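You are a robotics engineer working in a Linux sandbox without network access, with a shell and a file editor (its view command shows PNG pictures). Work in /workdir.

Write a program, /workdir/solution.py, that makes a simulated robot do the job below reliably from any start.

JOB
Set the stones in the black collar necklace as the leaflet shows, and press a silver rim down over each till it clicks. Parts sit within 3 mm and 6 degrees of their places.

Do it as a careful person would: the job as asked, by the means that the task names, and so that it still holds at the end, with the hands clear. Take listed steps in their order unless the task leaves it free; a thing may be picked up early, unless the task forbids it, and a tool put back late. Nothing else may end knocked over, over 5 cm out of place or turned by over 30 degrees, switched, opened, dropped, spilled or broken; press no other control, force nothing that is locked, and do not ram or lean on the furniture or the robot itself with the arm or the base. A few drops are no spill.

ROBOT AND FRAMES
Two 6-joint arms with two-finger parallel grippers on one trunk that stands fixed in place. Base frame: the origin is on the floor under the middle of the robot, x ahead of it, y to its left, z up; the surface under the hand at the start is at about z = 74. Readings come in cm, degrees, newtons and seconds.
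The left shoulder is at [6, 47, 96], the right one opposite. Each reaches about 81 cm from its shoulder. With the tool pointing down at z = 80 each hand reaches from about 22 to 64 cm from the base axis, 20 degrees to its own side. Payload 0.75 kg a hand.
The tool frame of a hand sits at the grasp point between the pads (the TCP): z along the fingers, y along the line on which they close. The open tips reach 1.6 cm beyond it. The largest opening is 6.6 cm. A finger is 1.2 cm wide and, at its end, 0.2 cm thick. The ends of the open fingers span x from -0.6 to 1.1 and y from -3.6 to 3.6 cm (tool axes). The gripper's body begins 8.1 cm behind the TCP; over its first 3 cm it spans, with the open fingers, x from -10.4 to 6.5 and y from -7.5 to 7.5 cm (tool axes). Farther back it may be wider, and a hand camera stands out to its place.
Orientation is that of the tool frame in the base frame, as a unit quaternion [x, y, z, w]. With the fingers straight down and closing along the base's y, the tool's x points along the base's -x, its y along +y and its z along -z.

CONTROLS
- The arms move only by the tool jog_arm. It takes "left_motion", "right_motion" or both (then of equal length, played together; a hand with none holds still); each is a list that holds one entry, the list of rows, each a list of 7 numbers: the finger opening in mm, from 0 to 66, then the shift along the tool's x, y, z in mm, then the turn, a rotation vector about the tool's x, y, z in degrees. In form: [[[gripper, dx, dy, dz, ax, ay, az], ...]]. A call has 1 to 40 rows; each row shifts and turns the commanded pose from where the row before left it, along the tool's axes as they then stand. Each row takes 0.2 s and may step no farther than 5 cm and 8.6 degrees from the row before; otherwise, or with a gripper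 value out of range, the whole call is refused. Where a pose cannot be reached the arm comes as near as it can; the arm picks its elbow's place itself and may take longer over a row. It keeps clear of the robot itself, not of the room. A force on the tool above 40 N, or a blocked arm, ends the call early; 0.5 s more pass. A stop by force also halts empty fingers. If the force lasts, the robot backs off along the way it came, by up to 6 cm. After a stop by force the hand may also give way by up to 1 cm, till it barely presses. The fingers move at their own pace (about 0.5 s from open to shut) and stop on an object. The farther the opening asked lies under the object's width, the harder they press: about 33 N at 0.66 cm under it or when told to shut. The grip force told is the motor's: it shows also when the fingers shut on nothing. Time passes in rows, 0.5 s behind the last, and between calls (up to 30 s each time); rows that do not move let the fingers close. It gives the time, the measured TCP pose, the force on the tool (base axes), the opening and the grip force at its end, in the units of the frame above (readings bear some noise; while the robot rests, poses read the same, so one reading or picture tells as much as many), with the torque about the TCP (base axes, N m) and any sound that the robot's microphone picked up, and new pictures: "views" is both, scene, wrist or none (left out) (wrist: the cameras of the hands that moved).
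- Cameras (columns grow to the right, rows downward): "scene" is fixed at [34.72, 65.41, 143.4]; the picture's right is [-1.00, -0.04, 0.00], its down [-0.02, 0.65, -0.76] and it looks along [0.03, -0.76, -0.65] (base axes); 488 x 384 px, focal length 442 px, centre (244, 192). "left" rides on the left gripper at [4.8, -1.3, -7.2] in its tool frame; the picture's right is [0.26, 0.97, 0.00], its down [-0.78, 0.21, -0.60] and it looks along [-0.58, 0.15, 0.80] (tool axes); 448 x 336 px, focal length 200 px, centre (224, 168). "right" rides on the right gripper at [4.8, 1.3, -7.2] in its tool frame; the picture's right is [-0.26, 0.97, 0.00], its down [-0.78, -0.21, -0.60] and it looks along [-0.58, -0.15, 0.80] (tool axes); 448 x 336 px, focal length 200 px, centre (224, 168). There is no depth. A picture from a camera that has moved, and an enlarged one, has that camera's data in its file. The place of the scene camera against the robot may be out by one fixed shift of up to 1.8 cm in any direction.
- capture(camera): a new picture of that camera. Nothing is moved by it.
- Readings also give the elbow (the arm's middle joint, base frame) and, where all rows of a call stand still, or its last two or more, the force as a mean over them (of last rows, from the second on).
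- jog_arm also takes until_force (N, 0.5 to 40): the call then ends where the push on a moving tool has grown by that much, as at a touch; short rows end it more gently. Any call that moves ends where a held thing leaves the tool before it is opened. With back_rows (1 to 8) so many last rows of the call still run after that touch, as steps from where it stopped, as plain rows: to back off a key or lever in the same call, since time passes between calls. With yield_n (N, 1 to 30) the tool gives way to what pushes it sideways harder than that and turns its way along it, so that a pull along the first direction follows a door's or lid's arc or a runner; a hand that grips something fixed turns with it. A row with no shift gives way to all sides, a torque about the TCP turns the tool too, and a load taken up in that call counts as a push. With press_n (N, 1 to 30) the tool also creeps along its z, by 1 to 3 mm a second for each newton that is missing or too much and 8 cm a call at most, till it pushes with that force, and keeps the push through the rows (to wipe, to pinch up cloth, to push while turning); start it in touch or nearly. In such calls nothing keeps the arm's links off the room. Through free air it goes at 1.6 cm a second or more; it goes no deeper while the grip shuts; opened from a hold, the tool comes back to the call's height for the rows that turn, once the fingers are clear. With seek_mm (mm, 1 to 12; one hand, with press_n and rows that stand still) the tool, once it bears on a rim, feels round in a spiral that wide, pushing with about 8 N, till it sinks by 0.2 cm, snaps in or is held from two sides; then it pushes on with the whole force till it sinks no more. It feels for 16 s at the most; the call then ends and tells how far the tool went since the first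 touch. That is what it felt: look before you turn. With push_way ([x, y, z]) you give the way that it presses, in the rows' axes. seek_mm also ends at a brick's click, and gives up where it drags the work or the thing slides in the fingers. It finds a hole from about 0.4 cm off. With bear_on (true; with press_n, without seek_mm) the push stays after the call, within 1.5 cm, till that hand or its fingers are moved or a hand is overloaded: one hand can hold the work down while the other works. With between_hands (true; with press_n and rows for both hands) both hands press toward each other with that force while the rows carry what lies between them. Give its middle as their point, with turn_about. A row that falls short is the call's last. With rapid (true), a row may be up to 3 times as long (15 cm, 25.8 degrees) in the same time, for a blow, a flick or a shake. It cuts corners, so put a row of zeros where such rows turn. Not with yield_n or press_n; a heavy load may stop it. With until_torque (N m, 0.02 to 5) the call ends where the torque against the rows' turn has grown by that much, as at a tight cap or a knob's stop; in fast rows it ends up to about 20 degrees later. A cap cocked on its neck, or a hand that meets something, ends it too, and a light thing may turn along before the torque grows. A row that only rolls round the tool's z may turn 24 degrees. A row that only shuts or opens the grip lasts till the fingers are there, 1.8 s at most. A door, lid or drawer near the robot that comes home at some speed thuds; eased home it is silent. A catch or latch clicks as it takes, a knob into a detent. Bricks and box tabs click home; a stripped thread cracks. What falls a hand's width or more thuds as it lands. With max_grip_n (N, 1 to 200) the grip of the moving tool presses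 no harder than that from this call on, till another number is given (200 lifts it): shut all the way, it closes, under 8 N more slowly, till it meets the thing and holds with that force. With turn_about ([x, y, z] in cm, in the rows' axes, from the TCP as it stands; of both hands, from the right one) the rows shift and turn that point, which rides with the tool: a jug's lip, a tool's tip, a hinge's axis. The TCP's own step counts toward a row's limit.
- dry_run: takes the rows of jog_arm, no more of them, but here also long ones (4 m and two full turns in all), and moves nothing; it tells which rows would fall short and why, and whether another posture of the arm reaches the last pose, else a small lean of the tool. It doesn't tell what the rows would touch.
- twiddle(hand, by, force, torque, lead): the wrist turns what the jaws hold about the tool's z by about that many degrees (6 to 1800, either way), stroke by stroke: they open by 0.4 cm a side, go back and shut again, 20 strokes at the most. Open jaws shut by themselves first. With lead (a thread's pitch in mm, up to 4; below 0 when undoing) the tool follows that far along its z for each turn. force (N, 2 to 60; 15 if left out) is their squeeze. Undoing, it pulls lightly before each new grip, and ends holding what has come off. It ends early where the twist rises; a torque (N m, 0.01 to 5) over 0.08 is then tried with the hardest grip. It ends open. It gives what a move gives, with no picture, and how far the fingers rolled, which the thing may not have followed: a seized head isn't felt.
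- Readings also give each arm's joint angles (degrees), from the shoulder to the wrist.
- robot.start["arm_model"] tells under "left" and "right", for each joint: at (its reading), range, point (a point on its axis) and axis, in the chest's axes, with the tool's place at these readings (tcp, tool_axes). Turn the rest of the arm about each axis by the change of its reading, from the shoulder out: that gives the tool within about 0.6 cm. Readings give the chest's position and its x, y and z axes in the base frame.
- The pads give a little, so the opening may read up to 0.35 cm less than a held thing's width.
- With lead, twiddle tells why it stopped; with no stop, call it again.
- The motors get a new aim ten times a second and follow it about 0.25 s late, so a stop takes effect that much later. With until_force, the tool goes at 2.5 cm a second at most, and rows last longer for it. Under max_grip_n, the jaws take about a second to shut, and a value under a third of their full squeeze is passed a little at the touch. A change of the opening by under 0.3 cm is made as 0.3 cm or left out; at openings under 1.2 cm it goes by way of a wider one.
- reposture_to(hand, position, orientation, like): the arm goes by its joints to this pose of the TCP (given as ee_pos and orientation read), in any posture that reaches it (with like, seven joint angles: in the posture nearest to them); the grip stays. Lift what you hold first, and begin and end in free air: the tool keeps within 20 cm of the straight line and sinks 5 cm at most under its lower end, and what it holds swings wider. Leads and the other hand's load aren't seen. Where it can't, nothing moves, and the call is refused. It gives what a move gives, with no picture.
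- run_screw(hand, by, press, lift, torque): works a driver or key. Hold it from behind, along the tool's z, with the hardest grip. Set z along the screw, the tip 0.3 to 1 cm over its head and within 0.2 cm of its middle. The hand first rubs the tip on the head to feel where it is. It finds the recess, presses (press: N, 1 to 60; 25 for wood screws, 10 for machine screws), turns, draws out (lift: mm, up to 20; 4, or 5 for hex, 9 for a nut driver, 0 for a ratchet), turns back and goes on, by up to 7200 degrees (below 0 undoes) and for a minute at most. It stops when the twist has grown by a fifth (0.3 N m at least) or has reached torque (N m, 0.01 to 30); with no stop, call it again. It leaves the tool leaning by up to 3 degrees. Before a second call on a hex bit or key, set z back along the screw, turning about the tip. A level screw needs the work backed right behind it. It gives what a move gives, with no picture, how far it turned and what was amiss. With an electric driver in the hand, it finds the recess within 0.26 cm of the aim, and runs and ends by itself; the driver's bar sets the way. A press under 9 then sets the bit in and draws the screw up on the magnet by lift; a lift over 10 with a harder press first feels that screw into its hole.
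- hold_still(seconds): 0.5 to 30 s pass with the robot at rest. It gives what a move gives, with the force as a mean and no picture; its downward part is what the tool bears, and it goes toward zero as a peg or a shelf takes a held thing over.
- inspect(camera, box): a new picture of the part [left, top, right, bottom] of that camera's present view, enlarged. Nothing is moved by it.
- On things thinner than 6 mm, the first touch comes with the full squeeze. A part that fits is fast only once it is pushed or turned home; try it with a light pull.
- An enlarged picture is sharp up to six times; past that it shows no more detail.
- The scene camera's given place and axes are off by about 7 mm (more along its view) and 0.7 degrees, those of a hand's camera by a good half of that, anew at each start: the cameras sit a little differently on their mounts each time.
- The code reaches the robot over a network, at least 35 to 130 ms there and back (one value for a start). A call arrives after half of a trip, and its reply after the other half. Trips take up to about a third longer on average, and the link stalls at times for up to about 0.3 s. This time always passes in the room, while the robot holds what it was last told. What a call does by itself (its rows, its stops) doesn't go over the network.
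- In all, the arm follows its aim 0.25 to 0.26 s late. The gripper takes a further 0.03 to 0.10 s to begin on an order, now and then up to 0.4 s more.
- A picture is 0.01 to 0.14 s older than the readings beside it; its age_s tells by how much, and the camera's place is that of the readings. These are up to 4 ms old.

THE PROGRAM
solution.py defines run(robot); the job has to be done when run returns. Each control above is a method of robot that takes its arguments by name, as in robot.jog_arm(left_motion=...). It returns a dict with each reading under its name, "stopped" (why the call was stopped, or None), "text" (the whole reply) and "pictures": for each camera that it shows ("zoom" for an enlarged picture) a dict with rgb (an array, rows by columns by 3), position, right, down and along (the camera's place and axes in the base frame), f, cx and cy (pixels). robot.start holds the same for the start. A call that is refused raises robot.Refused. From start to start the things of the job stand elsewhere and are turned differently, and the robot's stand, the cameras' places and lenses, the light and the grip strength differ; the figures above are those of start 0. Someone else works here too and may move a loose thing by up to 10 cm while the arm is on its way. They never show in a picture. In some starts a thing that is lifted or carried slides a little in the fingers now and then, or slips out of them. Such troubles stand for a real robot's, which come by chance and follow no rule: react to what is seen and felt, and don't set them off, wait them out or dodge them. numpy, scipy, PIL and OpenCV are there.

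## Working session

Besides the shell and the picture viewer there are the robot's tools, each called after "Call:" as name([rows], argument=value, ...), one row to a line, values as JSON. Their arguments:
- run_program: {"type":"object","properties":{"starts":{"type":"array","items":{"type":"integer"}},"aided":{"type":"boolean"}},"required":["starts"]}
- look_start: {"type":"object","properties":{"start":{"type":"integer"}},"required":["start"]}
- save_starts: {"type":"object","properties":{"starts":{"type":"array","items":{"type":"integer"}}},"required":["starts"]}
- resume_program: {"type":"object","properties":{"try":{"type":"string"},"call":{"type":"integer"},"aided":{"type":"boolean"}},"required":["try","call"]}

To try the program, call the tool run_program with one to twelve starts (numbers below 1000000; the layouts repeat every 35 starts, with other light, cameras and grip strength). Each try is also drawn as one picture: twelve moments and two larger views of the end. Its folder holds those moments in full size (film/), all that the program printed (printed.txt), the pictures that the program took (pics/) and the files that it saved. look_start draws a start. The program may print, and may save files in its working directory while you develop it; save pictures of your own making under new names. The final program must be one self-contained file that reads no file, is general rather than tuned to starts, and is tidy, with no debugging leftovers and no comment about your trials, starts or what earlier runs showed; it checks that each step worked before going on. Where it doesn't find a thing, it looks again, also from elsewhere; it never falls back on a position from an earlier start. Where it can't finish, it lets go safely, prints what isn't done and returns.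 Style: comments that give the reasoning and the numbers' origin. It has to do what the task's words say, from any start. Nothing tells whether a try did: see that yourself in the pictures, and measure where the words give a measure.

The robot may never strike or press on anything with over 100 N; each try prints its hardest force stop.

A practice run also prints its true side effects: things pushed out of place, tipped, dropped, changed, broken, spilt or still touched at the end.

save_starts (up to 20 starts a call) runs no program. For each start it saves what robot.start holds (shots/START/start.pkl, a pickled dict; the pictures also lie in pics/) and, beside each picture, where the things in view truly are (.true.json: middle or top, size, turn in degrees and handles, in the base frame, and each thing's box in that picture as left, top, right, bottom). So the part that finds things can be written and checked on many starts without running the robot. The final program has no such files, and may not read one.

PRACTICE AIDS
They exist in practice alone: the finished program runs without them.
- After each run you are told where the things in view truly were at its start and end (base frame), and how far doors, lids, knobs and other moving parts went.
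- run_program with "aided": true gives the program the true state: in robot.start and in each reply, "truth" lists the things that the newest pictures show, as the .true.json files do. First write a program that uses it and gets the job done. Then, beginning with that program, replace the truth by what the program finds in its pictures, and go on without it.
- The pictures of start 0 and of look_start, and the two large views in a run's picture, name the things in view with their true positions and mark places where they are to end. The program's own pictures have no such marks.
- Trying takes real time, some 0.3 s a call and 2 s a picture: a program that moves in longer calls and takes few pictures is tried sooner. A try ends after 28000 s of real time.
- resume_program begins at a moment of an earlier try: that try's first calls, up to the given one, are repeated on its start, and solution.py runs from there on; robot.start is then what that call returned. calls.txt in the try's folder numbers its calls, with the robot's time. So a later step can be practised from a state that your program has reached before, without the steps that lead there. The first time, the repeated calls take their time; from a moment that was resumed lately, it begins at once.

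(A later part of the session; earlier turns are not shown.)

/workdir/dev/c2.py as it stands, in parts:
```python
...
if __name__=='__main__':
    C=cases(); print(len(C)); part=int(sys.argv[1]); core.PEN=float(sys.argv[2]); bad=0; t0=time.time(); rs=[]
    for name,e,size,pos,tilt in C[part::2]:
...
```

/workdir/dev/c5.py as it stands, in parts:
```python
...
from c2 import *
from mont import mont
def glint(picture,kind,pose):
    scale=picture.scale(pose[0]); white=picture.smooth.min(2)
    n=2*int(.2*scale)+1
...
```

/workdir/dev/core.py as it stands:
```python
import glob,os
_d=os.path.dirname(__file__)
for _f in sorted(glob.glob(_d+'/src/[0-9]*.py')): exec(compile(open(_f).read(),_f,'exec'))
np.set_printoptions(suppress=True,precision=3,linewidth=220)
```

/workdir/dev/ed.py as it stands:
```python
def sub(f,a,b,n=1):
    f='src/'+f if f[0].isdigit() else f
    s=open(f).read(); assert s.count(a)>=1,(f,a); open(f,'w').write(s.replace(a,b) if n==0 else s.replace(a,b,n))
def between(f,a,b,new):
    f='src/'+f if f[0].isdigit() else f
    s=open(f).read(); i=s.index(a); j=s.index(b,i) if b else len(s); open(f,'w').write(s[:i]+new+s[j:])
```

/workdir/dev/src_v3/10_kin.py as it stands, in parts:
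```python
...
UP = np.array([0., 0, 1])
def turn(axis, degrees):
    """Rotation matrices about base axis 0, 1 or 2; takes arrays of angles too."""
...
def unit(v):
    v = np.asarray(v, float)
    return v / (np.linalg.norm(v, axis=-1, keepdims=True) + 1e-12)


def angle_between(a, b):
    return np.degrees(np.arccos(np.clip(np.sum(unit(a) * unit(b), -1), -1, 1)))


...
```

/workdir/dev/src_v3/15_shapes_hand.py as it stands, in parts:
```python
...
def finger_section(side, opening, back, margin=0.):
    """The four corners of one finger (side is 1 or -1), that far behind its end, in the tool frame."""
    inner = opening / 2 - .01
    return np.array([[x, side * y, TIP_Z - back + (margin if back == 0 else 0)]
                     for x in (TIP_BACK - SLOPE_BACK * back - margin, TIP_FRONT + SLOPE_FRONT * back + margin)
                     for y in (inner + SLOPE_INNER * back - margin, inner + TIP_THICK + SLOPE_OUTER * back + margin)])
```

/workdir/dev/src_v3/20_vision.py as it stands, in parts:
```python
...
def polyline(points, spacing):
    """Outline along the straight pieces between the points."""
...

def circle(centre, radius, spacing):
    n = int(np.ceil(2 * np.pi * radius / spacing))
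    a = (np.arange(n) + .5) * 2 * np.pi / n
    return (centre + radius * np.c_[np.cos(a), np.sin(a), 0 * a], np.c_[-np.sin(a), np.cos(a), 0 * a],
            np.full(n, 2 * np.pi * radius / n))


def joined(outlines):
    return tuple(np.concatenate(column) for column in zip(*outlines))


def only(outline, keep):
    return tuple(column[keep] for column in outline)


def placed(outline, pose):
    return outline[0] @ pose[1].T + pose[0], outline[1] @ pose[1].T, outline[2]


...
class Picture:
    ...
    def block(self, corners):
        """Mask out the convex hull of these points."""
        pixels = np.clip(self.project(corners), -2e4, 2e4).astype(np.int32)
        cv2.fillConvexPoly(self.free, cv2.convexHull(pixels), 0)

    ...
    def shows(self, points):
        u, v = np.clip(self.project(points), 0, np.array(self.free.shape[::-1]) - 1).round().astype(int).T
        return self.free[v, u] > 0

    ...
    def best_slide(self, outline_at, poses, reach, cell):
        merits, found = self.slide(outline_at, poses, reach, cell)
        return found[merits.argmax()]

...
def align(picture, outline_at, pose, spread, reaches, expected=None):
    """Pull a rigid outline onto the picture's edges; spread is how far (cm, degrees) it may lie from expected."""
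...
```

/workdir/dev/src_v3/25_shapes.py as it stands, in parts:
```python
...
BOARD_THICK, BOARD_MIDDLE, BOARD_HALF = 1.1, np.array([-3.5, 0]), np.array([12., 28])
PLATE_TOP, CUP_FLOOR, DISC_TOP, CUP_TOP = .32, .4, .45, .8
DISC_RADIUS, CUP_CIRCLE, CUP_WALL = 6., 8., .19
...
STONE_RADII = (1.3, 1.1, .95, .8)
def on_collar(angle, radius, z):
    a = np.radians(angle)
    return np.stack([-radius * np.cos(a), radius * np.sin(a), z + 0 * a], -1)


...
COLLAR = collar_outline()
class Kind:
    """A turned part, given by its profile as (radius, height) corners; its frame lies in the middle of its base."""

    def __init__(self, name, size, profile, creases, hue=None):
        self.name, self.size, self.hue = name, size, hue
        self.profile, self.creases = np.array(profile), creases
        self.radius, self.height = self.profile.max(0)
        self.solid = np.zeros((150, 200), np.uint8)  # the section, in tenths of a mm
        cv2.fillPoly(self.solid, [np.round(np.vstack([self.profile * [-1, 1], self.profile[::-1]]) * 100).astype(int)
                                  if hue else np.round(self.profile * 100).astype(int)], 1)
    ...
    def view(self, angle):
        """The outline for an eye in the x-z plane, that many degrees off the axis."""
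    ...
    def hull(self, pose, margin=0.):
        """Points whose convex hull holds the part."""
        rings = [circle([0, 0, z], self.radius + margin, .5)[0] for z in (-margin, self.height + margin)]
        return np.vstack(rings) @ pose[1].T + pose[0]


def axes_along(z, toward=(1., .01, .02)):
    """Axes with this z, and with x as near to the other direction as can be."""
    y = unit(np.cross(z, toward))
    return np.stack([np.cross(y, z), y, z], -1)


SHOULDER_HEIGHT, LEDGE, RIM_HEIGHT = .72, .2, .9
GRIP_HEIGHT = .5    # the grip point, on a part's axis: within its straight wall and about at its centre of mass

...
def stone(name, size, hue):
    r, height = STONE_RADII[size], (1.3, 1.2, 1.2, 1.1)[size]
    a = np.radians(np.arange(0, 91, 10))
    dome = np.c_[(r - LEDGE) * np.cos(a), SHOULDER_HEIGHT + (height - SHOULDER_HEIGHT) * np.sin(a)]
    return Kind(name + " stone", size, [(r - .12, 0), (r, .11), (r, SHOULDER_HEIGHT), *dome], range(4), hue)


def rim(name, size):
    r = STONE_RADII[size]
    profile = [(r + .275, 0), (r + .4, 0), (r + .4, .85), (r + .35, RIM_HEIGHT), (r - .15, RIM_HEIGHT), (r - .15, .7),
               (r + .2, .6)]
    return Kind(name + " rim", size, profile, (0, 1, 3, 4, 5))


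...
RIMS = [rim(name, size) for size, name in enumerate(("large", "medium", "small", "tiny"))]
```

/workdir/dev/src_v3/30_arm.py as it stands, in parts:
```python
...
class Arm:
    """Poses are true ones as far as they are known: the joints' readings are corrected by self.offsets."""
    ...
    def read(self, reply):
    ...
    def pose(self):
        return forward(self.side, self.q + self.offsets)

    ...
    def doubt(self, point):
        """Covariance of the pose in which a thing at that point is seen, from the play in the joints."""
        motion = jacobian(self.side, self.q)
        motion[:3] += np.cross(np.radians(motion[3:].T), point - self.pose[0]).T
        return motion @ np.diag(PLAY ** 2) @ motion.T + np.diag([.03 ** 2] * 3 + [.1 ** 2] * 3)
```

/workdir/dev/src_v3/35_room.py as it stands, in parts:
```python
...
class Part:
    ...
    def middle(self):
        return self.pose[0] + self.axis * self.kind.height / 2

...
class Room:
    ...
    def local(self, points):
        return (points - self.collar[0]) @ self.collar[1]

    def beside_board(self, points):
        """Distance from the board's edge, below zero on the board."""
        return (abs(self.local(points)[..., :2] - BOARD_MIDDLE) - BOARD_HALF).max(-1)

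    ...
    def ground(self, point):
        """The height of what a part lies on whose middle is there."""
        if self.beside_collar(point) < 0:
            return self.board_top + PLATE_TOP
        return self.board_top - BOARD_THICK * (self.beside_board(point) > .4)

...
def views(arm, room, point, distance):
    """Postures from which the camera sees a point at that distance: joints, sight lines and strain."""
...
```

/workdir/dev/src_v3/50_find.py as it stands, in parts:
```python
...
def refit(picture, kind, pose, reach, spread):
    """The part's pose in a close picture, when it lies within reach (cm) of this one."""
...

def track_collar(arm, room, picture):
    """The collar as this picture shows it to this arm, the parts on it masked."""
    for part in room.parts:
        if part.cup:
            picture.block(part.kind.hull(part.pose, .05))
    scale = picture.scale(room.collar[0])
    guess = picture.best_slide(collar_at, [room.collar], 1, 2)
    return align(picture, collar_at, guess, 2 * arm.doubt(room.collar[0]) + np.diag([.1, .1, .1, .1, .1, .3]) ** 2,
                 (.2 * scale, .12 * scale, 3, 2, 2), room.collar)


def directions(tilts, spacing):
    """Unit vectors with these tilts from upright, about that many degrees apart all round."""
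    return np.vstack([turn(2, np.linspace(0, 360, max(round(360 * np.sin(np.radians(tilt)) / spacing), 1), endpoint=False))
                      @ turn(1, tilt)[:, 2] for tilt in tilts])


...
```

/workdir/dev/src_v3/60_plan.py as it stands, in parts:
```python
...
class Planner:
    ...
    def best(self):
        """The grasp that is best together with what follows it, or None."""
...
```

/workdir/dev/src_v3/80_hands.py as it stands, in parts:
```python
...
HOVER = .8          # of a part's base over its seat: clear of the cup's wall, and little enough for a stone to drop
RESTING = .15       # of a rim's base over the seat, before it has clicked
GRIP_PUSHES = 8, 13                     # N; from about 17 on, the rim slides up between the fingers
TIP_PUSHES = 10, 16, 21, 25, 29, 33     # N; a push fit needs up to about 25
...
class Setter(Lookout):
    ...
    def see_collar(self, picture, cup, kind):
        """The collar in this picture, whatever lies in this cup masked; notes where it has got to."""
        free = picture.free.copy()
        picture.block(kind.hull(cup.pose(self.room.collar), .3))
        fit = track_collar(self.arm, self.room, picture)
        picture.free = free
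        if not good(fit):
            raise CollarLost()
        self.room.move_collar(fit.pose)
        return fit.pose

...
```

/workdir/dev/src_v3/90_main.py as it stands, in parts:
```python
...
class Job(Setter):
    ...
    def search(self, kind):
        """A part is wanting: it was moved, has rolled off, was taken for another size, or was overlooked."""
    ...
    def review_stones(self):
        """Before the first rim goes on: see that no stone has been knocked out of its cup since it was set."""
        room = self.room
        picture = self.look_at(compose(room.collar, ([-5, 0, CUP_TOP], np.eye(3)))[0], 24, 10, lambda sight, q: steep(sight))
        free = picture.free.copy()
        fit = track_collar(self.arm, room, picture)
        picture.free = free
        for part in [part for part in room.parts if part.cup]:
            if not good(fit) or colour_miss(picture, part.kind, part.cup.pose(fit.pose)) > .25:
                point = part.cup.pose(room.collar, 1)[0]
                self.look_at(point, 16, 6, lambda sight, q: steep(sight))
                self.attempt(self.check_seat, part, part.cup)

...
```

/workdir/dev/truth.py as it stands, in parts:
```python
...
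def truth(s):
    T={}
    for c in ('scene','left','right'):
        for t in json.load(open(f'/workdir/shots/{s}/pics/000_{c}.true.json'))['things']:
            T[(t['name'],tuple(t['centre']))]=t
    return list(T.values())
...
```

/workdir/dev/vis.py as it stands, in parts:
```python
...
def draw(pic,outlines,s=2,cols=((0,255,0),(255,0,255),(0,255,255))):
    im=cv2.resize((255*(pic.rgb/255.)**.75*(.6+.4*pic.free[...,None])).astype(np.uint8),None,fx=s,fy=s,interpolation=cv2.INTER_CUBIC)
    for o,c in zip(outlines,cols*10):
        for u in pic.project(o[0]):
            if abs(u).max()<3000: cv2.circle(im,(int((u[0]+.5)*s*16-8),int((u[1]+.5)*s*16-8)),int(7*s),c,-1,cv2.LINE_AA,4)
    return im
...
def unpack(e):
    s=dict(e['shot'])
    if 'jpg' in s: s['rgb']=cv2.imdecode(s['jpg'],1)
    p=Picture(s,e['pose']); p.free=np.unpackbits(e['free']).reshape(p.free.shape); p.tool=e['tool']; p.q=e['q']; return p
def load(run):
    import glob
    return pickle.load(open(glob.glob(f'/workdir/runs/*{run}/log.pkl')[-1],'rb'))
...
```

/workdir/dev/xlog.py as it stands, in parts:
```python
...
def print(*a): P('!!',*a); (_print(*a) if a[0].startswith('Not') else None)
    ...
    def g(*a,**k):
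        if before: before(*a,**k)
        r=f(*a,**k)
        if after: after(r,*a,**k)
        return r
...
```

View /workdir/dev/m1.png

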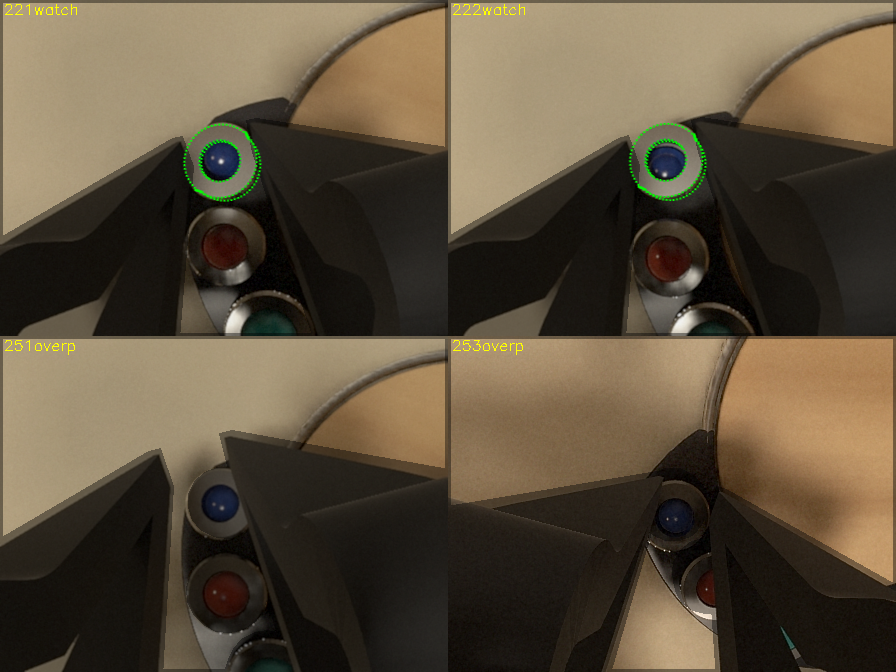

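View /workdir/dev/m.png

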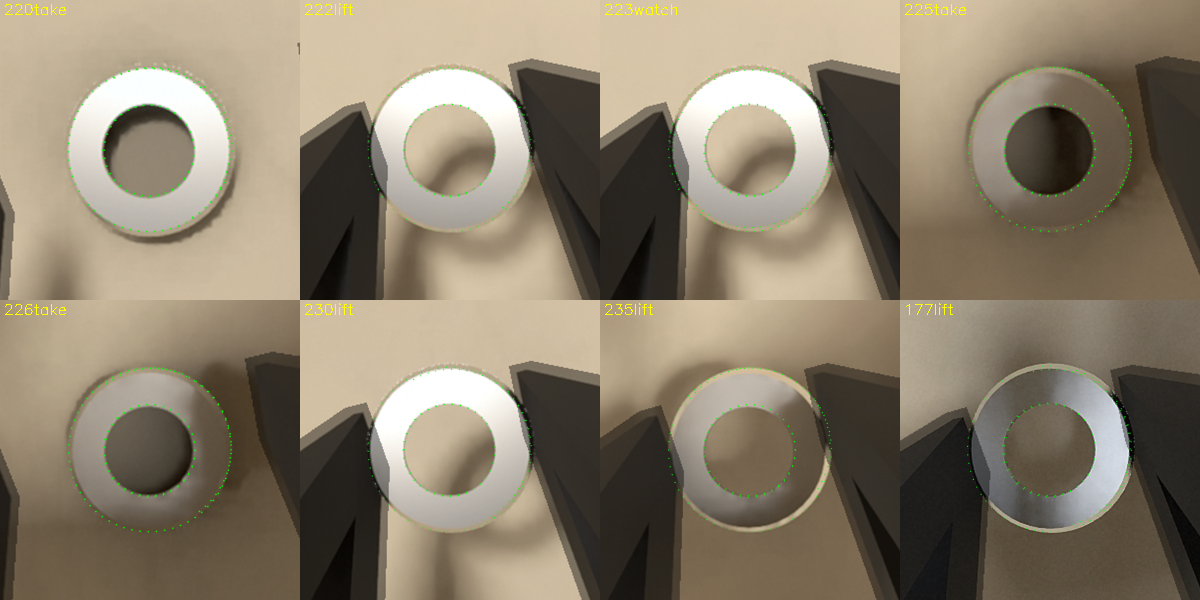

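```bash
cd /workdir/dev; python3 - <<'E'
from ed import *
between('25_shapes.py','    def view(self, angle):','    def rest_height','''    def view(self, angle, distance):
        """The outline for an eye in the x-z plane, that many degrees off the axis and that far away."""
        if (angle, distance) not in self.views:
            way = turn(1, angle)[:, 2]
            pieces = [circle([0, 0, self.profile[i, 1]], self.profile[i, 0], .12) for i in self.creases]
            # A smooth face draws a line where it turns away from the eye.
            for a, b in zip(self.profile[:-1], self.profile[1:]):
                if b[1] - a[1] > .3 and abs(b[0] - a[0]) < .01 and way[0] * distance > 1.05 * a[0]:
                    x = a[0] ** 2 / (way[0] * distance)
                    pieces += [polyline([[x, y, a[1]], [x, y, b[1]]], .12) for y in np.sqrt(a[0] ** 2 - x * x) * np.array([1, -1])]
            if self.hue:
                stretch = np.array([self.radius - LEDGE] * 2 + [self.height - SHOULDER_HEIGHT])
                points, tangents, lengths = placed(circle(0, 1, .12), (0, turn(1, np.degrees(np.arctan2(*(way / stretch)[::2])))))
                dome = (points * stretch + [0, 0, SHOULDER_HEIGHT], unit(tangents * stretch),
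                        lengths * np.linalg.norm(tangents * stretch, axis=1))
                pieces.append(only(dome, points[:, 2] > .15))
            outline = joined(pieces)
            toward_eye = unit(self.height / 2 * UP + distance * way - outline[0])
            sight = outline[0][:, None] + np.arange(.04, 3.5, .03)[:, None] * toward_eye[:, None]
            radius, height = np.hypot(sight[..., 0], sight[..., 1]), sight[..., 2]
            hidden = self.solid[np.clip(height * 100, 0, 149).astype(int), np.clip(radius * 100, 0, 199).astype(int)]
            self.views[angle, distance] = only(outline, ~hidden.any(1))
        return self.views[angle, distance]

    def outline(self, pose, eye):
        sight = eye - pose[0] - pose[1][:, 2] * self.height / 2
        angle = 3 * int(round(angle_between(sight, pose[1][:, 2]) / 3))
        distance = 1.4 ** round(np.log(np.linalg.norm(sight)) / np.log(1.4))
        return placed(self.view(angle, distance), (pose[0], axes_along(pose[1][:, 2], sight)))

''')
E
cat > c6.py <<'E'
# depth statistics of the take / lift fits
import sys,pickle,glob
from vis import *
import core
var=sys.argv[1]
if var=='old':
    src=open('src_v3/25_shapes.py').read(); g=dict(core.__dict__); exec(src,g)
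    K={k.name:k for k in g['STONES']+g['RIMS']}
if var=='cham':
    for k in RIMS: k.creases=(0,1,2,3,4,5)
res={}
for d in sorted(glob.glob('/workdir/runs/02[57]*/log.pkl')):
    L=pickle.load(open(d,'rb'))
    for i,e in enumerate(L):
        if e['tag']=='lift' and L[i-1]['tag']=='take' and L[i-2]['tag']=='take' and angle_between(L[i-2]['prior'][1][:,2],UP)<1:
            k=K[e['kind']]; a,b=L[i-2],L[i-1]
            f1=refit(unpack(a['pics'][0]),k,a['prior'],1.6,[.4]*3+[1]*3)
            f2=refit(unpack(b['pics'][0]),k,(f1.pose[0],a['prior'][1]),.8,[.4]*3+[1]*3)
            exp=(e['prior'][0]+f2.pose[0]-b['fit'][0],e['prior'][1])
            f3=refit(unpack(e['pics'][0]),k,exp,.4,[.1]*3+[1.5]*3)
            res.setdefault('stone' if k.hue else 'rim',[]).append([f1.pose[0][2]-a['prior'][0][2],f2.pose[0][2]-a['prior'][0][2],f2.pose[0][2]-f1.pose[0][2],f3.pose[0][2]-exp[0][2],angle_between(f3.pose[1][:,2],exp[1][:,2]),f1.matched/f1.length,f3.matched/f3.length])
for n,r in res.items():
    r=np.array(r); print(var,n,len(r),'\n mean',r.mean(0),'\n std ',r.std(0),'\n min ',r.min(0),'\n max ',r.max(0))
E
(python3 c6.py old > o1.txt & python3 c6.py new > o2.txt; wait); cat o1.txt o2.txt; python3 c6.py cham | tail -5
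```

```text
old stone 75 
 mean [ 0.148  0.15   0.002 -0.004  0.74   0.797  0.759] 
 std  [0.068 0.072 0.021 0.027 0.421 0.044 0.046] 
 min  [-0.081 -0.071 -0.053 -0.072  0.115  0.7    0.648] 
 max  [0.29  0.288 0.058 0.084 1.912 0.885 0.901]
old rim 78 
 mean [ 0.153  0.123 -0.03   0.052  1.968  0.679  0.58 ] 
 std  [0.213 0.189 0.123 0.1   1.062 0.081 0.049] 
 min  [-0.372 -0.708 -0.485 -0.188  0.152  0.443  0.469] 
 max  [0.801 0.719 0.416 0.32  5.012 0.864 0.682]
new stone 75 
 mean [ 0.14   0.141  0.001 -0.006  0.66   0.851  0.86 ] 
 std  [0.071 0.07  0.022 0.028 0.35  0.048 0.043] 
 min  [-0.092 -0.078 -0.062 -0.099  0.124  0.74   0.763] 
 max  [0.273 0.29  0.05  0.061 1.788 0.952 0.954]
new rim 78 
 mean [ 0.133  0.11  -0.023  0.039  1.397  0.72   0.614] 
 std  [0.185 0.175 0.131 0.09  0.808 0.085 0.056] 
 min  [-0.39  -0.718 -0.627 -0.19   0.194  0.479  0.491] 
 max  [0.8   0.724 0.442 0.233 3.884 0.912 0.758]
cham rim 78 
 mean [ 0.173  0.135 -0.038  0.038  0.995  0.647  0.589] 
 std  [0.126 0.108 0.077 0.062 0.638 0.061 0.069] 
 min  [-0.377 -0.108 -0.229 -0.146  0.105  0.361  0.358] 
 max  [0.382 0.399 0.43  0.164 3.115 0.763 0.698]
```

```bash
cd /workdir/dev; python3 - <<'E'
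from ed import *
sub('25_shapes.py','''            pieces = [circle([0, 0, self.profile[i, 1]], self.profile[i, 0], .12) for i in self.creases]
''','''            pieces = [circle([0, 0, self.profile[i, 1]], self.profile[i, 0], .12, weight) for i, weight in self.creases.items()]
''')
sub('20_vision.py','''def circle(centre, radius, spacing):''','''def circle(centre, radius, spacing, weight=1.):''')
sub('20_vision.py','np.full(n, 2 * np.pi * radius / n))','np.full(n, weight * 2 * np.pi * radius / n))')
sub('25_shapes.py','*dome], range(4), hue)','*dome], dict.fromkeys(range(4), 1), hue)')
sub('25_shapes.py','''    return Kind(name + " rim", size, profile, (0, 1, 3, 4, 5))''','''    # Of the chamfer's two edges, often only one shows.
    return Kind(name + " rim", size, profile, {0: 1, 1: 1, 2: .5, 3: .6, 4: 1, 5: 1})''')
sub('25_shapes.py','''"""A turned part, given by its profile as (radius, height) corners; its frame lies in the middle of its base."""''',
 '''"""A turned part, given by its profile as (radius, height) corners and the weight of those that show as creases.
    Its frame lies in the middle of its base."""''')
between('50_find.py','def track_collar(','def directions(','''def filled_collar(room):
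    """The collar's outline with the rims that lie on it, and the middle of the top and the radius of each part there."""
    pieces, posts = [COLLAR], []
    for part in room.parts:
        if part.cup:
            height = SHOULDER_HEIGHT if part.kind.hue else RIM_HEIGHT + RESTING * (not part.fast)
            top = on_collar(part.cup.angle, CUP_CIRCLE, CUP_FLOOR + height)
            posts.append((top, part.kind.radius))
            # Over the outer cups the fingers hide nearly all else.
            pieces += [circle(top, STONE_RADII[part.kind.size] + edge, .25, WR) for edge in (-.15, .375) if not part.kind.hue]
    return joined(pieces), posts


def track_collar(arm, room, picture):
    """The collar as this picture shows it to this arm."""
    outline, posts = filled_collar(room)
    eye = room.local(picture.pose[0])
    for top, radius in posts:
        points = outline[0]
        # Where the sight line from each point passes the post, from its foot to a little over its top.
        shares = np.linspace(0, 1, 4)[:, None, None] * (top[2] + .1 - points[:, 2:]) / (eye[2] - points[:, 2:])
        apart = np.linalg.norm((points + shares * (eye - points) - top)[..., :2], axis=2).min(0)
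        outline = only(outline, (apart > radius + .08) | (points[:, 2] > CUP_FLOOR + RIM_HEIGHT - .01))
    scale = picture.scale(room.collar[0])
    guess = picture.best_slide(lambda pose: placed(outline, pose), [room.collar], 1, 2)
    return align(picture, lambda pose: placed(outline, pose), guess,
                 2 * arm.doubt(room.collar[0]) + np.diag([.1, .1, .1, .1, .1, .3]) ** 2, (.2 * scale, .12 * scale, 3, 2, 2), room.collar)
WR=1


''')
sub('80_hands.py','''RESTING = .15       # of a rim's base over the seat, before it has clicked
''','')
sub('25_shapes.py','''GRIP_HEIGHT = .5 ''','''RESTING = .15       # of a rim's base over the seat, before it has clicked
GRIP_HEIGHT = .5 ''')
between('90_main.py','        free = picture.free.copy()','        for part in [part for','''        fit = track_collar(self.arm, room, picture)
''')
E
cat > c7.py <<'E'
# scatter of the cup's measured place within each line-up
import sys,pickle,glob,io,re
from vis import *
import core
var=sys.argv[1]
if var=='old':
    g=dict(core.__dict__); exec(open('src_v3/50_find.py').read(),g); track_collar=g['track_collar']
else: core.WR=float(var)
class Up(pickle.Unpickler):
    def persistent_load(self,n): return None if n=='robot' else K[n]
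def state(blob):
    d=Up(io.BytesIO(blob)).load(); room=Room(d['room']['collar'])
    room.parts=[Part(**p|dict(cup=None if p['cup'] is None else room.cups[p['cup']])) for p in d['room']['parts']]
    arms={}
    for a in d['arms']:
        arm=Arm.__new__(Arm); arm.__dict__.update(a); arms[arm.side]=arm
    return room,arms
out={}
for d in sorted(glob.glob('/workdir/runs/027*/')):
    L=pickle.load(open(d+'log.pkl','rb')); S=pickle.load(open(d+'states.pkl','rb')); seq=None
    for line in open(d+'out.txt'):
        if m:=re.search(r'STEP call (\d+)',line): room,arms=state(S[int(m[1])]); seq=None
        if m:=re.search(r'(PLAN|PRESS) (\w+) .*cup (\S+) (left|right)',line):
            cup=min(room.cups,key=lambda c:abs(c.angle-float(m[3]))); seq=out.setdefault((d[-9:-1],line[:4],m[1],'stone' if 'stone' in line else 'rim',cup.angle),[])
        if (m:=re.search(r' over #(\d+)',line)) and seq is not None:
            e=L[int(m[1])]; p=unpack(e['pics'][0]); arm=arms[e['side']]; arm.q=p.q; room.collar=e['collar']
            p.free[:]=0; p.free[3:-3,3:-3]=1
            w=2*K[e['kind']].radius-.1 if 'kind' in e else 2*STONE_RADII[cup.size]+.06
            for side in (1,-1): p.block(np.vstack([finger_section(side,w,back,.08) for back in (0,7)])@p.tool[1].T+p.tool[0])
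            if 'kind' in e: p.block(K[e['kind']].hull(e['prior'],.05))
            f=track_collar(arm,room,p); seq.append(np.r_[cup.pose(f.pose)[0]-cup.pose(room.collar)[0],f.matched/max(f.length,.1),f.length])
pickle.dump(out,open('c7_%s.pkl'%var,'wb'))
for grp in ('stone','rim'):
  for op in ('PLAN','PRESS'):
    for a in (0,27,51.45,73.95):
        ss=[np.array(v) for k,v in out.items() if k[3]==grp and k[2]==op and abs(k[4])==a and len(v)>2]
        if not ss: continue
        dev=np.vstack([s[1:,:3]-np.median(s[1:,:3],0) for s in ss]); al=np.vstack(ss)
        print(var,grp,op,a,len(ss),'xy rms %.3f max %.2f z rms %.3f'%(np.sqrt((dev[:,:2]**2).sum(1).mean()),np.hypot(*dev[:,:2].T).max(),dev[:,2].std()),'z mean %.2f sd %.2f'%(al[:,2].mean(),al[:,2].std()),'ratio min %.2f len min %.0f'%(al[:,3].min(),al[:,4].min()))
E
(python3 c7.py old > o1.txt & python3 c7.py 1 > o2.txt; wait); cat o1.txt o2.txt
```

```text
old stone PLAN 0 6 xy rms 0.015 max 0.03 z rms 0.014 z mean 0.10 sd 0.08 ratio min 0.80 len min 26
old stone PLAN 27 12 xy rms 0.019 max 0.06 z rms 0.013 z mean 0.06 sd 0.06 ratio min 0.77 len min 19
old stone PLAN 51.45 12 xy rms 0.017 max 0.04 z rms 0.013 z mean 0.09 sd 0.06 ratio min 0.80 len min 21
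old stone PLAN 73.95 12 xy rms 0.025 max 0.11 z rms 0.028 z mean 0.04 sd 0.08 ratio min 0.73 len min 8
old rim PLAN 0 6 xy rms 0.020 max 0.06 z rms 0.022 z mean 0.04 sd 0.05 ratio min 0.68 len min 17
old rim PLAN 27 12 xy rms 0.047 max 0.17 z rms 0.031 z mean -0.01 sd 0.07 ratio min 0.67 len min 12
old rim PLAN 51.45 12 xy rms 0.037 max 0.20 z rms 0.021 z mean 0.01 sd 0.07 ratio min 0.60 len min 10
old rim PLAN 73.95 14 xy rms 0.146 max 0.61 z rms 0.094 z mean 0.00 sd 0.11 ratio min 0.51 len min 4
old rim PRESS 0 6 xy rms 0.035 max 0.13 z rms 0.020 z mean -0.03 sd 0.07 ratio min 0.65 len min 21
old rim PRESS 27 11 xy rms 0.019 max 0.04 z rms 0.016 z mean -0.03 sd 0.08 ratio min 0.75 len min 11
old rim PRESS 51.45 10 xy rms 0.025 max 0.07 z rms 0.019 z mean 0.02 sd 0.07 ratio min 0.69 len min 14
old rim PRESS 73.95 9 xy rms 0.015 max 0.03 z rms 0.024 z mean 0.03 sd 0.09 ratio min 0.74 len min 8
1 stone PLAN 0 6 xy rms 0.015 max 0.03 z rms 0.014 z mean 0.10 sd 0.08 ratio min 0.80 len min 26
1 stone PLAN 27 12 xy rms 0.018 max 0.06 z rms 0.013 z mean 0.07 sd 0.06 ratio min 0.73 len min 19
1 stone PLAN 51.45 12 xy rms 0.017 max 0.04 z rms 0.015 z mean 0.09 sd 0.06 ratio min 0.77 len min 21
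1 stone PLAN 73.95 12 xy rms 0.040 max 0.16 z rms 0.040 z mean 0.02 sd 0.08 ratio min 0.63 len min 10
1 rim PLAN 0 6 xy rms 0.024 max 0.09 z rms 0.013 z mean 0.05 sd 0.05 ratio min 0.64 len min 20
1 rim PLAN 27 12 xy rms 0.044 max 0.13 z rms 0.019 z mean 0.05 sd 0.05 ratio min 0.62 len min 28
1 rim PLAN 51.45 12 xy rms 0.021 max 0.08 z rms 0.020 z mean 0.05 sd 0.05 ratio min 0.62 len min 23
1 rim PLAN 73.95 14 xy rms 0.042 max 0.10 z rms 0.061 z mean 0.05 sd 0.08 ratio min 0.55 len min 15
1 rim PRESS 0 6 xy rms 0.016 max 0.03 z rms 0.014 z mean 0.01 sd 0.07 ratio min 0.57 len min 36
1 rim PRESS 27 11 xy rms 0.017 max 0.04 z rms 0.015 z mean 0.05 sd 0.07 ratio min 0.68 len min 38
1 rim PRESS 51.45 10 xy rms 0.022 max 0.06 z rms 0.024 z mean 0.07 sd 0.06 ratio min 0.64 len min 36
1 rim PRESS 73.95 9 xy rms 0.020 max 0.04 z rms 0.030 z mean 0.03 sd 0.06 ratio min 0.63 len min 21
```

```bash
cd /workdir/dev; python3 - <<'E'
import pickle,numpy as np
a=pickle.load(open('c7_old.pkl','rb')); b=pickle.load(open('c7_1.pkl','rb'))
for grp in ('stone','rim'):
  for ang in (0,27,51.45,73.95):
    d=np.array([np.median(np.array(b[k])[1:,:3],0)-np.median(np.array(a[k])[1:,:3],0) for k in a if len(a[k])>2 and k[3]==grp and abs(k[4])==ang])
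    print(grp,ang,np.sqrt((d**2).mean(0)).round(3),abs(d).max(0).round(2))
from ed import *
sub('50_find.py',"for edge in (-.15, .375) if not part.kind.hue]","for edge in ((0,) if part.kind.hue else (-.15, .375))]")
sub('50_find.py',"(points[:, 2] > CUP_FLOOR + RIM_HEIGHT - .01)","(points[:, 2] > top[2] - .01)")
E
python3 c7.py 1.0
```

```text
stone 0 [0. 0. 0.] [0. 0. 0.]
stone 27 [0.003 0.006 0.005] [0.01 0.02 0.01]
stone 51.45 [0.005 0.005 0.013] [0.02 0.01 0.03]
stone 73.95 [0.013 0.008 0.047] [0.04 0.01 0.13]
rim 0 [0.017 0.058 0.05 ] [0.04 0.14 0.13]
rim 27 [0.044 0.066 0.1  ] [0.08 0.15 0.19]
rim 51.45 [0.055 0.053 0.07 ] [0.14 0.14 0.12]
rim 73.95 [0.045 0.048 0.092] [0.13 0.15 0.32]
1.0 stone PLAN 0 6 xy rms 0.015 max 0.03 z rms 0.014 z mean 0.10 sd 0.08 ratio min 0.80 len min 26
1.0 stone PLAN 27 12 xy rms 0.028 max 0.14 z rms 0.012 z mean 0.06 sd 0.06 ratio min 0.65 len min 21
1.0 stone PLAN 51.45 12 xy rms 0.019 max 0.05 z rms 0.018 z mean 0.08 sd 0.05 ratio min 0.69 len min 22
1.0 stone PLAN 73.95 12 xy rms 0.028 max 0.07 z rms 0.047 z mean 0.03 sd 0.08 ratio min 0.61 len min 13
1.0 rim PLAN 0 6 xy rms 0.020 max 0.05 z rms 0.016 z mean 0.03 sd 0.04 ratio min 0.54 len min 31
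1.0 rim PLAN 27 12 xy rms 0.045 max 0.16 z rms 0.021 z mean 0.04 sd 0.05 ratio min 0.65 len min 30
1.0 rim PLAN 51.45 12 xy rms 0.038 max 0.22 z rms 0.024 z mean 0.05 sd 0.05 ratio min 0.61 len min 28
1.0 rim PLAN 73.95 14 xy rms 0.042 max 0.10 z rms 0.062 z mean 0.05 sd 0.08 ratio min 0.55 len min 15
1.0 rim PRESS 0 6 xy rms 0.016 max 0.04 z rms 0.017 z mean 0.01 sd 0.06 ratio min 0.52 len min 46
1.0 rim PRESS 27 11 xy rms 0.018 max 0.04 z rms 0.020 z mean 0.06 sd 0.06 ratio min 0.67 len min 38
1.0 rim PRESS 51.45 10 xy rms 0.022 max 0.06 z rms 0.025 z mean 0.07 sd 0.05 ratio min 0.63 len min 42
1.0 rim PRESS 73.95 9 xy rms 0.020 max 0.04 z rms 0.030 z mean 0.03 sd 0.06 ratio min 0.63 len min 21
```

```bash
cd /workdir/dev; python3 - <<'E'
from ed import *
sub('50_find.py',"for edge in ((0,) if part.kind.hue else (-.15, .375))]","for edge in (-.15, .375) if not part.kind.hue]")
import pickle,numpy as np
np.set_printoptions(suppress=True,precision=2)
a=pickle.load(open('c7_old.pkl','rb')); b=pickle.load(open('c7_1.pkl','rb'))
for k in a:
    if len(a[k])>2 and k[3]=='rim' and k[2]=='PLAN':
        d=np.median(np.array(b[k])[1:,:3],0)-np.median(np.array(a[k])[1:,:3],0)
        if np.hypot(*d[:2])>.07: print(k,d,np.array(a[k])[-1,3:],np.array(b[k])[-1,3:])
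s=open('c7.py').read()
s=s.replace("            f=track_collar(arm,room,p);","""            if (d[-9:-1],line0) not in WANT: continue
            f=track_collar(arm,room,p); import copy as C; p2=C.copy(p); p2.free=p.free.copy(); fo=g['track_collar'](arm,room,p2)
            IM[d,line0]=draw(p,[placed(filled_collar(room)[0],f.pose),placed(COLLAR,fo.pose)],2)
           """).replace("seq=out.setdefault","line0=line[:4]; seq=out.setdefault").replace("out={}","out={}; IM={}; WANT=eval(sys.argv[2]); g=dict(core.__dict__); exec(open('src_v3/50_find.py').read(),g)")
s=s[:s.index("pickle.dump(out")]+"from mont import mont\nmont([i[100:600,150:800] for i in IM.values()],2,'m.png',1)\n"
open('c8.py','w').write(s)
E
```

```text
('_start10', ' 542', 'PLAN', 'rim', -27) [ 0.06 -0.06  0.06] [ 0.86 14.61] [ 0.8 32.5]
('_start10', ' 619', 'PLAN', 'rim', 27) [0.06 0.12 0.08] [ 0.76 34.99] [ 0.75 68.97]
('_start10', ' 772', 'PLAN', 'rim', -73.95) [ 0.07 -0.01 -0.07] [ 0.89 10.72] [ 0.78 17.58]
('_start12', ' 761', 'PLAN', 'rim', 51.45) [-0.11 -0.14 -0.1 ] [ 0.6  35.68] [ 0.64 51.95]
('_start13', ' 532', 'PLAN', 'rim', 27) [-0.07 -0.15  0.14] [ 0.77 18.08] [ 0.78 32.27]
('_start13', ' 626', 'PLAN', 'rim', -27) [ 0.07 -0.02  0.12] [ 0.8  14.67] [ 0.74 35.56]
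('_start13', ' 748', 'PLAN', 'rim', 51.45) [0.14 0.08 0.08] [ 0.79 18.24] [ 0.71 48.5 ]
('_start13', ' 926', 'PLAN', 'rim', 73.95) [-0.13  0.15  0.04] [0.63 8.61] [ 0.74 16.98]
('_start15', ' 638', 'PLAN', 'rim', -27) [ 0.08 -0.05  0.16] [ 0.71 14.02] [ 0.77 30.83]
('7_start2', ' 782', 'PLAN', 'rim', -27) [-0.01  0.09  0.09] [ 0.8  18.61] [ 0.75 40.28]
('7_start2', ' 850', 'PLAN', 'rim', -51.45) [-0.05  0.06  0.04] [ 0.85 16.34] [ 0.79 44.03]
('_start31', ' 545', 'PLAN', 'rim', -27) [ 0.06 -0.07  0.07] [ 0.83 12.77] [ 0.82 30.76]
('_start31', ' 984', 'PLAN', 'rim', 73.95) [-0.07  0.06  0.12] [0.61 6.86] [ 0.67 21.67]
('_start31', '1036', 'PLAN', 'rim', 73.95) [ 0.01 -0.08  0.11] [0.73 6.77] [ 0.66 23.3 ]
```

```bash
cd /workdir/dev; python3 c8.py 1 "[('_start10',' 619'),('_start12',' 761'),('_start13',' 532'),('_start13',' 748')]"
```

```text
(no output)
```

View /workdir/dev/m.png

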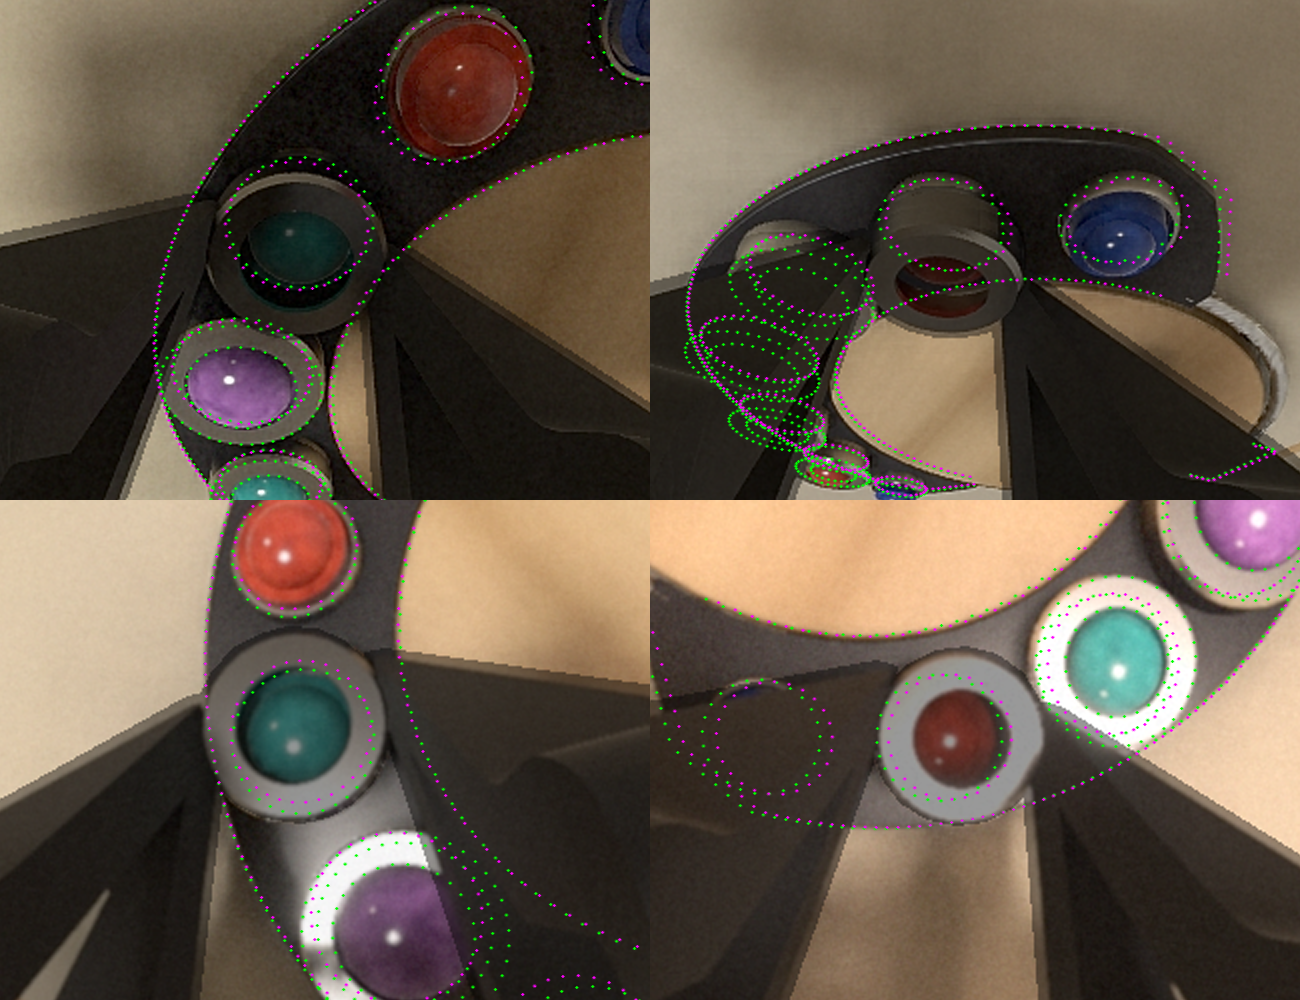

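```bash
cd /workdir/dev; python3 - <<'E'
from ed import *
sub('50_find.py',"WR=1\n","")
sub('50_find.py',".25, WR)",".25)")
sub('35_room.py','''        return self.board_top - BOARD_THICK * (self.beside_board(point) > .4)''','''        # Right at the board's edge, the middle's height helps to tell.
        return self.board_top - BOARD_THICK * (self.beside_board(point) + np.clip((self.board_top - point[2]) / 2, -.3, .3) > .4)''')
sub('c2.py',"<'023'","<'025'")
sub('c2.py',"core.PEN=float(sys.argv[2]); ","")
E
cat > c9.py <<'E'
# survey merits, true against false finds
import sys,pickle,glob,re
from vis import *
import core
if sys.argv[1]=='old':
    g={}
    for f in sorted(glob.glob('src_v3/[0-9]*.py')): exec(open(f).read(),g)
    spot_parts=g['spot_parts']
sys.path.insert(0,'.'); from truth import truth
true=[];false=[];wrong=0
for d in sorted(glob.glob('/workdir/runs/02[57]*/')):
    L=pickle.load(open(d+'log.pkl','rb')); s=int(re.search(r'start(\d+)',d)[1]); T=truth(s); best={}
    t_end=min(e['t'] for e in L if e['tag']=='examine')
    for e in L:
        if e['tag']=='tile' and e['t']<t_end:
            room=Room(e['collar']); p=unpack(e['pics'][0])
            for part in spot_parts(p,room,e['pt'],False):
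                if part.kind.hue: continue
                t=[t for t in T if 'rim' in t['name'] and np.linalg.norm((t['centre']-part.middle)[:2])<1.6]
                if t:
                    key=tuple(t[0]['centre']); best[key]=max(best.get(key,(0,0)),(part.merit,t[0]['name'].split()[0]==part.kind.name.split()[0]))
                else: false.append((round(part.merit,1),s,*part.middle[:2].round().astype(int).tolist()))
    true+=[b[0] for b in best.values()]; wrong+=sum(not b[1] for b in best.values())
print(sys.argv[1],len(true),'wrong size',wrong,np.sort(true)[:12].round(1),np.median(true)); print(len(false),[(float(f[0]),*f[1:]) for f in sorted(false)[::-1][:14]])
E
(python3 c9.py old > o1.txt & python3 c9.py new > o2.txt; wait); cat o1.txt o2.txt; (python3 c2.py 0 > o1.txt &  python3 c2.py 1 > o2.txt; wait); cat o1.txt o2.txt
```

```text
old 84 wrong size 1 [5.  6.3 6.4 6.6 6.7 6.8 7.  7.  7.1 7.2 7.2 7.3] 10.633449544714614
18 [(4.3, 13, 62, -25), (3.7, 31, 48, -28), (3.5, 2, 71, -16), (3.3, 13, 62, -25), (2.6, 13, 49, -23), (2.5, 31, 41, -28), (2.3, 15, 42, 35), (2.3, 10, 43, 32), (2.0, 10, 45, -23), (1.9, 12, 44, -29), (1.8, 13, 72, 22), (1.8, 12, 43, -17), (1.7, 31, 53, -29), (1.7, 0, 65, 16)]
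new 84 wrong size 1 [4.9 5.3 5.6 5.8 6.2 6.3 6.3 6.6 6.7 6.9 7.1 7.1] 9.359505658600174
16 [(4.5, 13, 62, -25), (3.7, 21, 44, -28), (2.7, 13, 62, -25), (2.7, 2, 44, -28), (2.6, 15, 42, 35), (2.5, 15, 49, -23), (2.3, 0, 44, 16), (2.1, 15, 34, 32), (1.9, 12, 43, -17), (1.8, 31, 49, -29), (1.8, 31, 41, -28), (1.8, 0, 65, 16), (1.7, 10, 43, 32), (1.6, 33, 40, 31)]
219
OK  025_start12#224 tiny 180 off 1.9 | tiny rim T177 m4.0 d0.6 | tiny rim T150 m0.8 d0.4 r0.49
OK  025_start13#182 medium 0 off 1.6 | medium rim T2 m-0.5 d0.4 | medium rim T179 m-4.8 d0.5 r0.39
OK  025_start33#126 medium 0 off 1.0 | medium rim T6 m0.9 d0.2 | small rim T11 m-0.5 d0.4 r0.42
OK  027_start12#192 tiny 0 off 1.4 | tiny rim T5 m2.1 d0.3 | small rim T14 m-3.2 d0.3 r0.45
OK  027_start13#104 large 0 off 0.5 | large rim T1 m5.7 d0.0 | small rim T13 m-2.6 d0.5 r0.50
OK  027_start2#34 medium 180 off 0.8 | medium teal  T180 m5.6 d0.1 | medium teal  T0 m4.6 d0.2 r0.58
OK  027_start2#88 tiny 180 off 0.6 | tiny blue st T180 m7.6 d0.2 | tiny blue st T0 m6.8 d0.2 r0.73
OK  027_start31#162 small 0 off 0.7 | small rim T0 m3.0 d0.7 | tiny rim T13 m-2.7 d0.4 r0.47
OK  027_start31#201 tiny 0 off 0.7 | tiny rim T1 m3.5 d0.3 | tiny rim T166 m-3.3 d0.4 r0.49
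time 186.31293439865112 [0.492 0.578 0.683]
219
OK  025_start0#104 large 23 off 0.7 | large rim T21 m0.3 d0.3 | large rim T161 m-2.5 d0.3 r0.41
OK  025_start0#151 small 38 off 0.6 | small rim T43 m1.6 d0.4 | small rim T139 m-0.0 d1.0 r0.44
OK  025_start12#200 tiny 0 off 1.0 | tiny rim T9 m0.6 d0.4 | tiny rim T20 m-2.0 d0.3 r0.42
OK  025_start12#241 tiny 180 off 2.2 | tiny rim T172 m2.3 d0.4 | tiny rim T9 m1.2 d0.3 r0.46
BAD 025_start12#248 tiny 180 off 2.1 | small rim T154 m-3.6 d0.4 | small rim T166 m-4.1 d0.2 r0.33
BAD 025_start12#253 tiny 180 off 2.0 | tiny rim T9 m1.5 d0.3 | tiny rim T169 m1.2 d0.2 r0.44
OK  025_start12#261 tiny 180 off 1.7 | tiny rim T171 m2.6 d0.3 | tiny rim T163 m1.7 d0.7 r0.46
OK  025_start12#266 tiny 180 off 1.7 | tiny rim T172 m2.2 d0.3 | tiny rim T164 m1.4 d0.3 r0.45
OK  025_start13#114 tiny 0 off 0.6 | tiny blue st T1 m5.7 d0.2 | tiny blue st T179 m5.3 d0.3 r0.66
BAD 025_start13#198 medium 180 off 2.3 | tiny rim T91 m-4.8 d3.4 | small rim T90 m-6.7 d3.1 r0.23
OK  027_start13#122 medium 0 off 0.3 | medium rim T1 m2.5 d0.1 | medium rim T177 m-5.4 d0.4 r0.45
OK  027_start2#39 medium 90 off 0.8 | medium teal  T91 m10.3 d0.3 | medium teal  T89 m9.7 d0.3 r0.76
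OK  027_start31#49 small 56 off 0.7 | small red st T49 m3.4 d0.2 | small red st T150 m2.8 d0.1 r0.54
time 177.20627737045288 [0.445 0.574 0.669]
```

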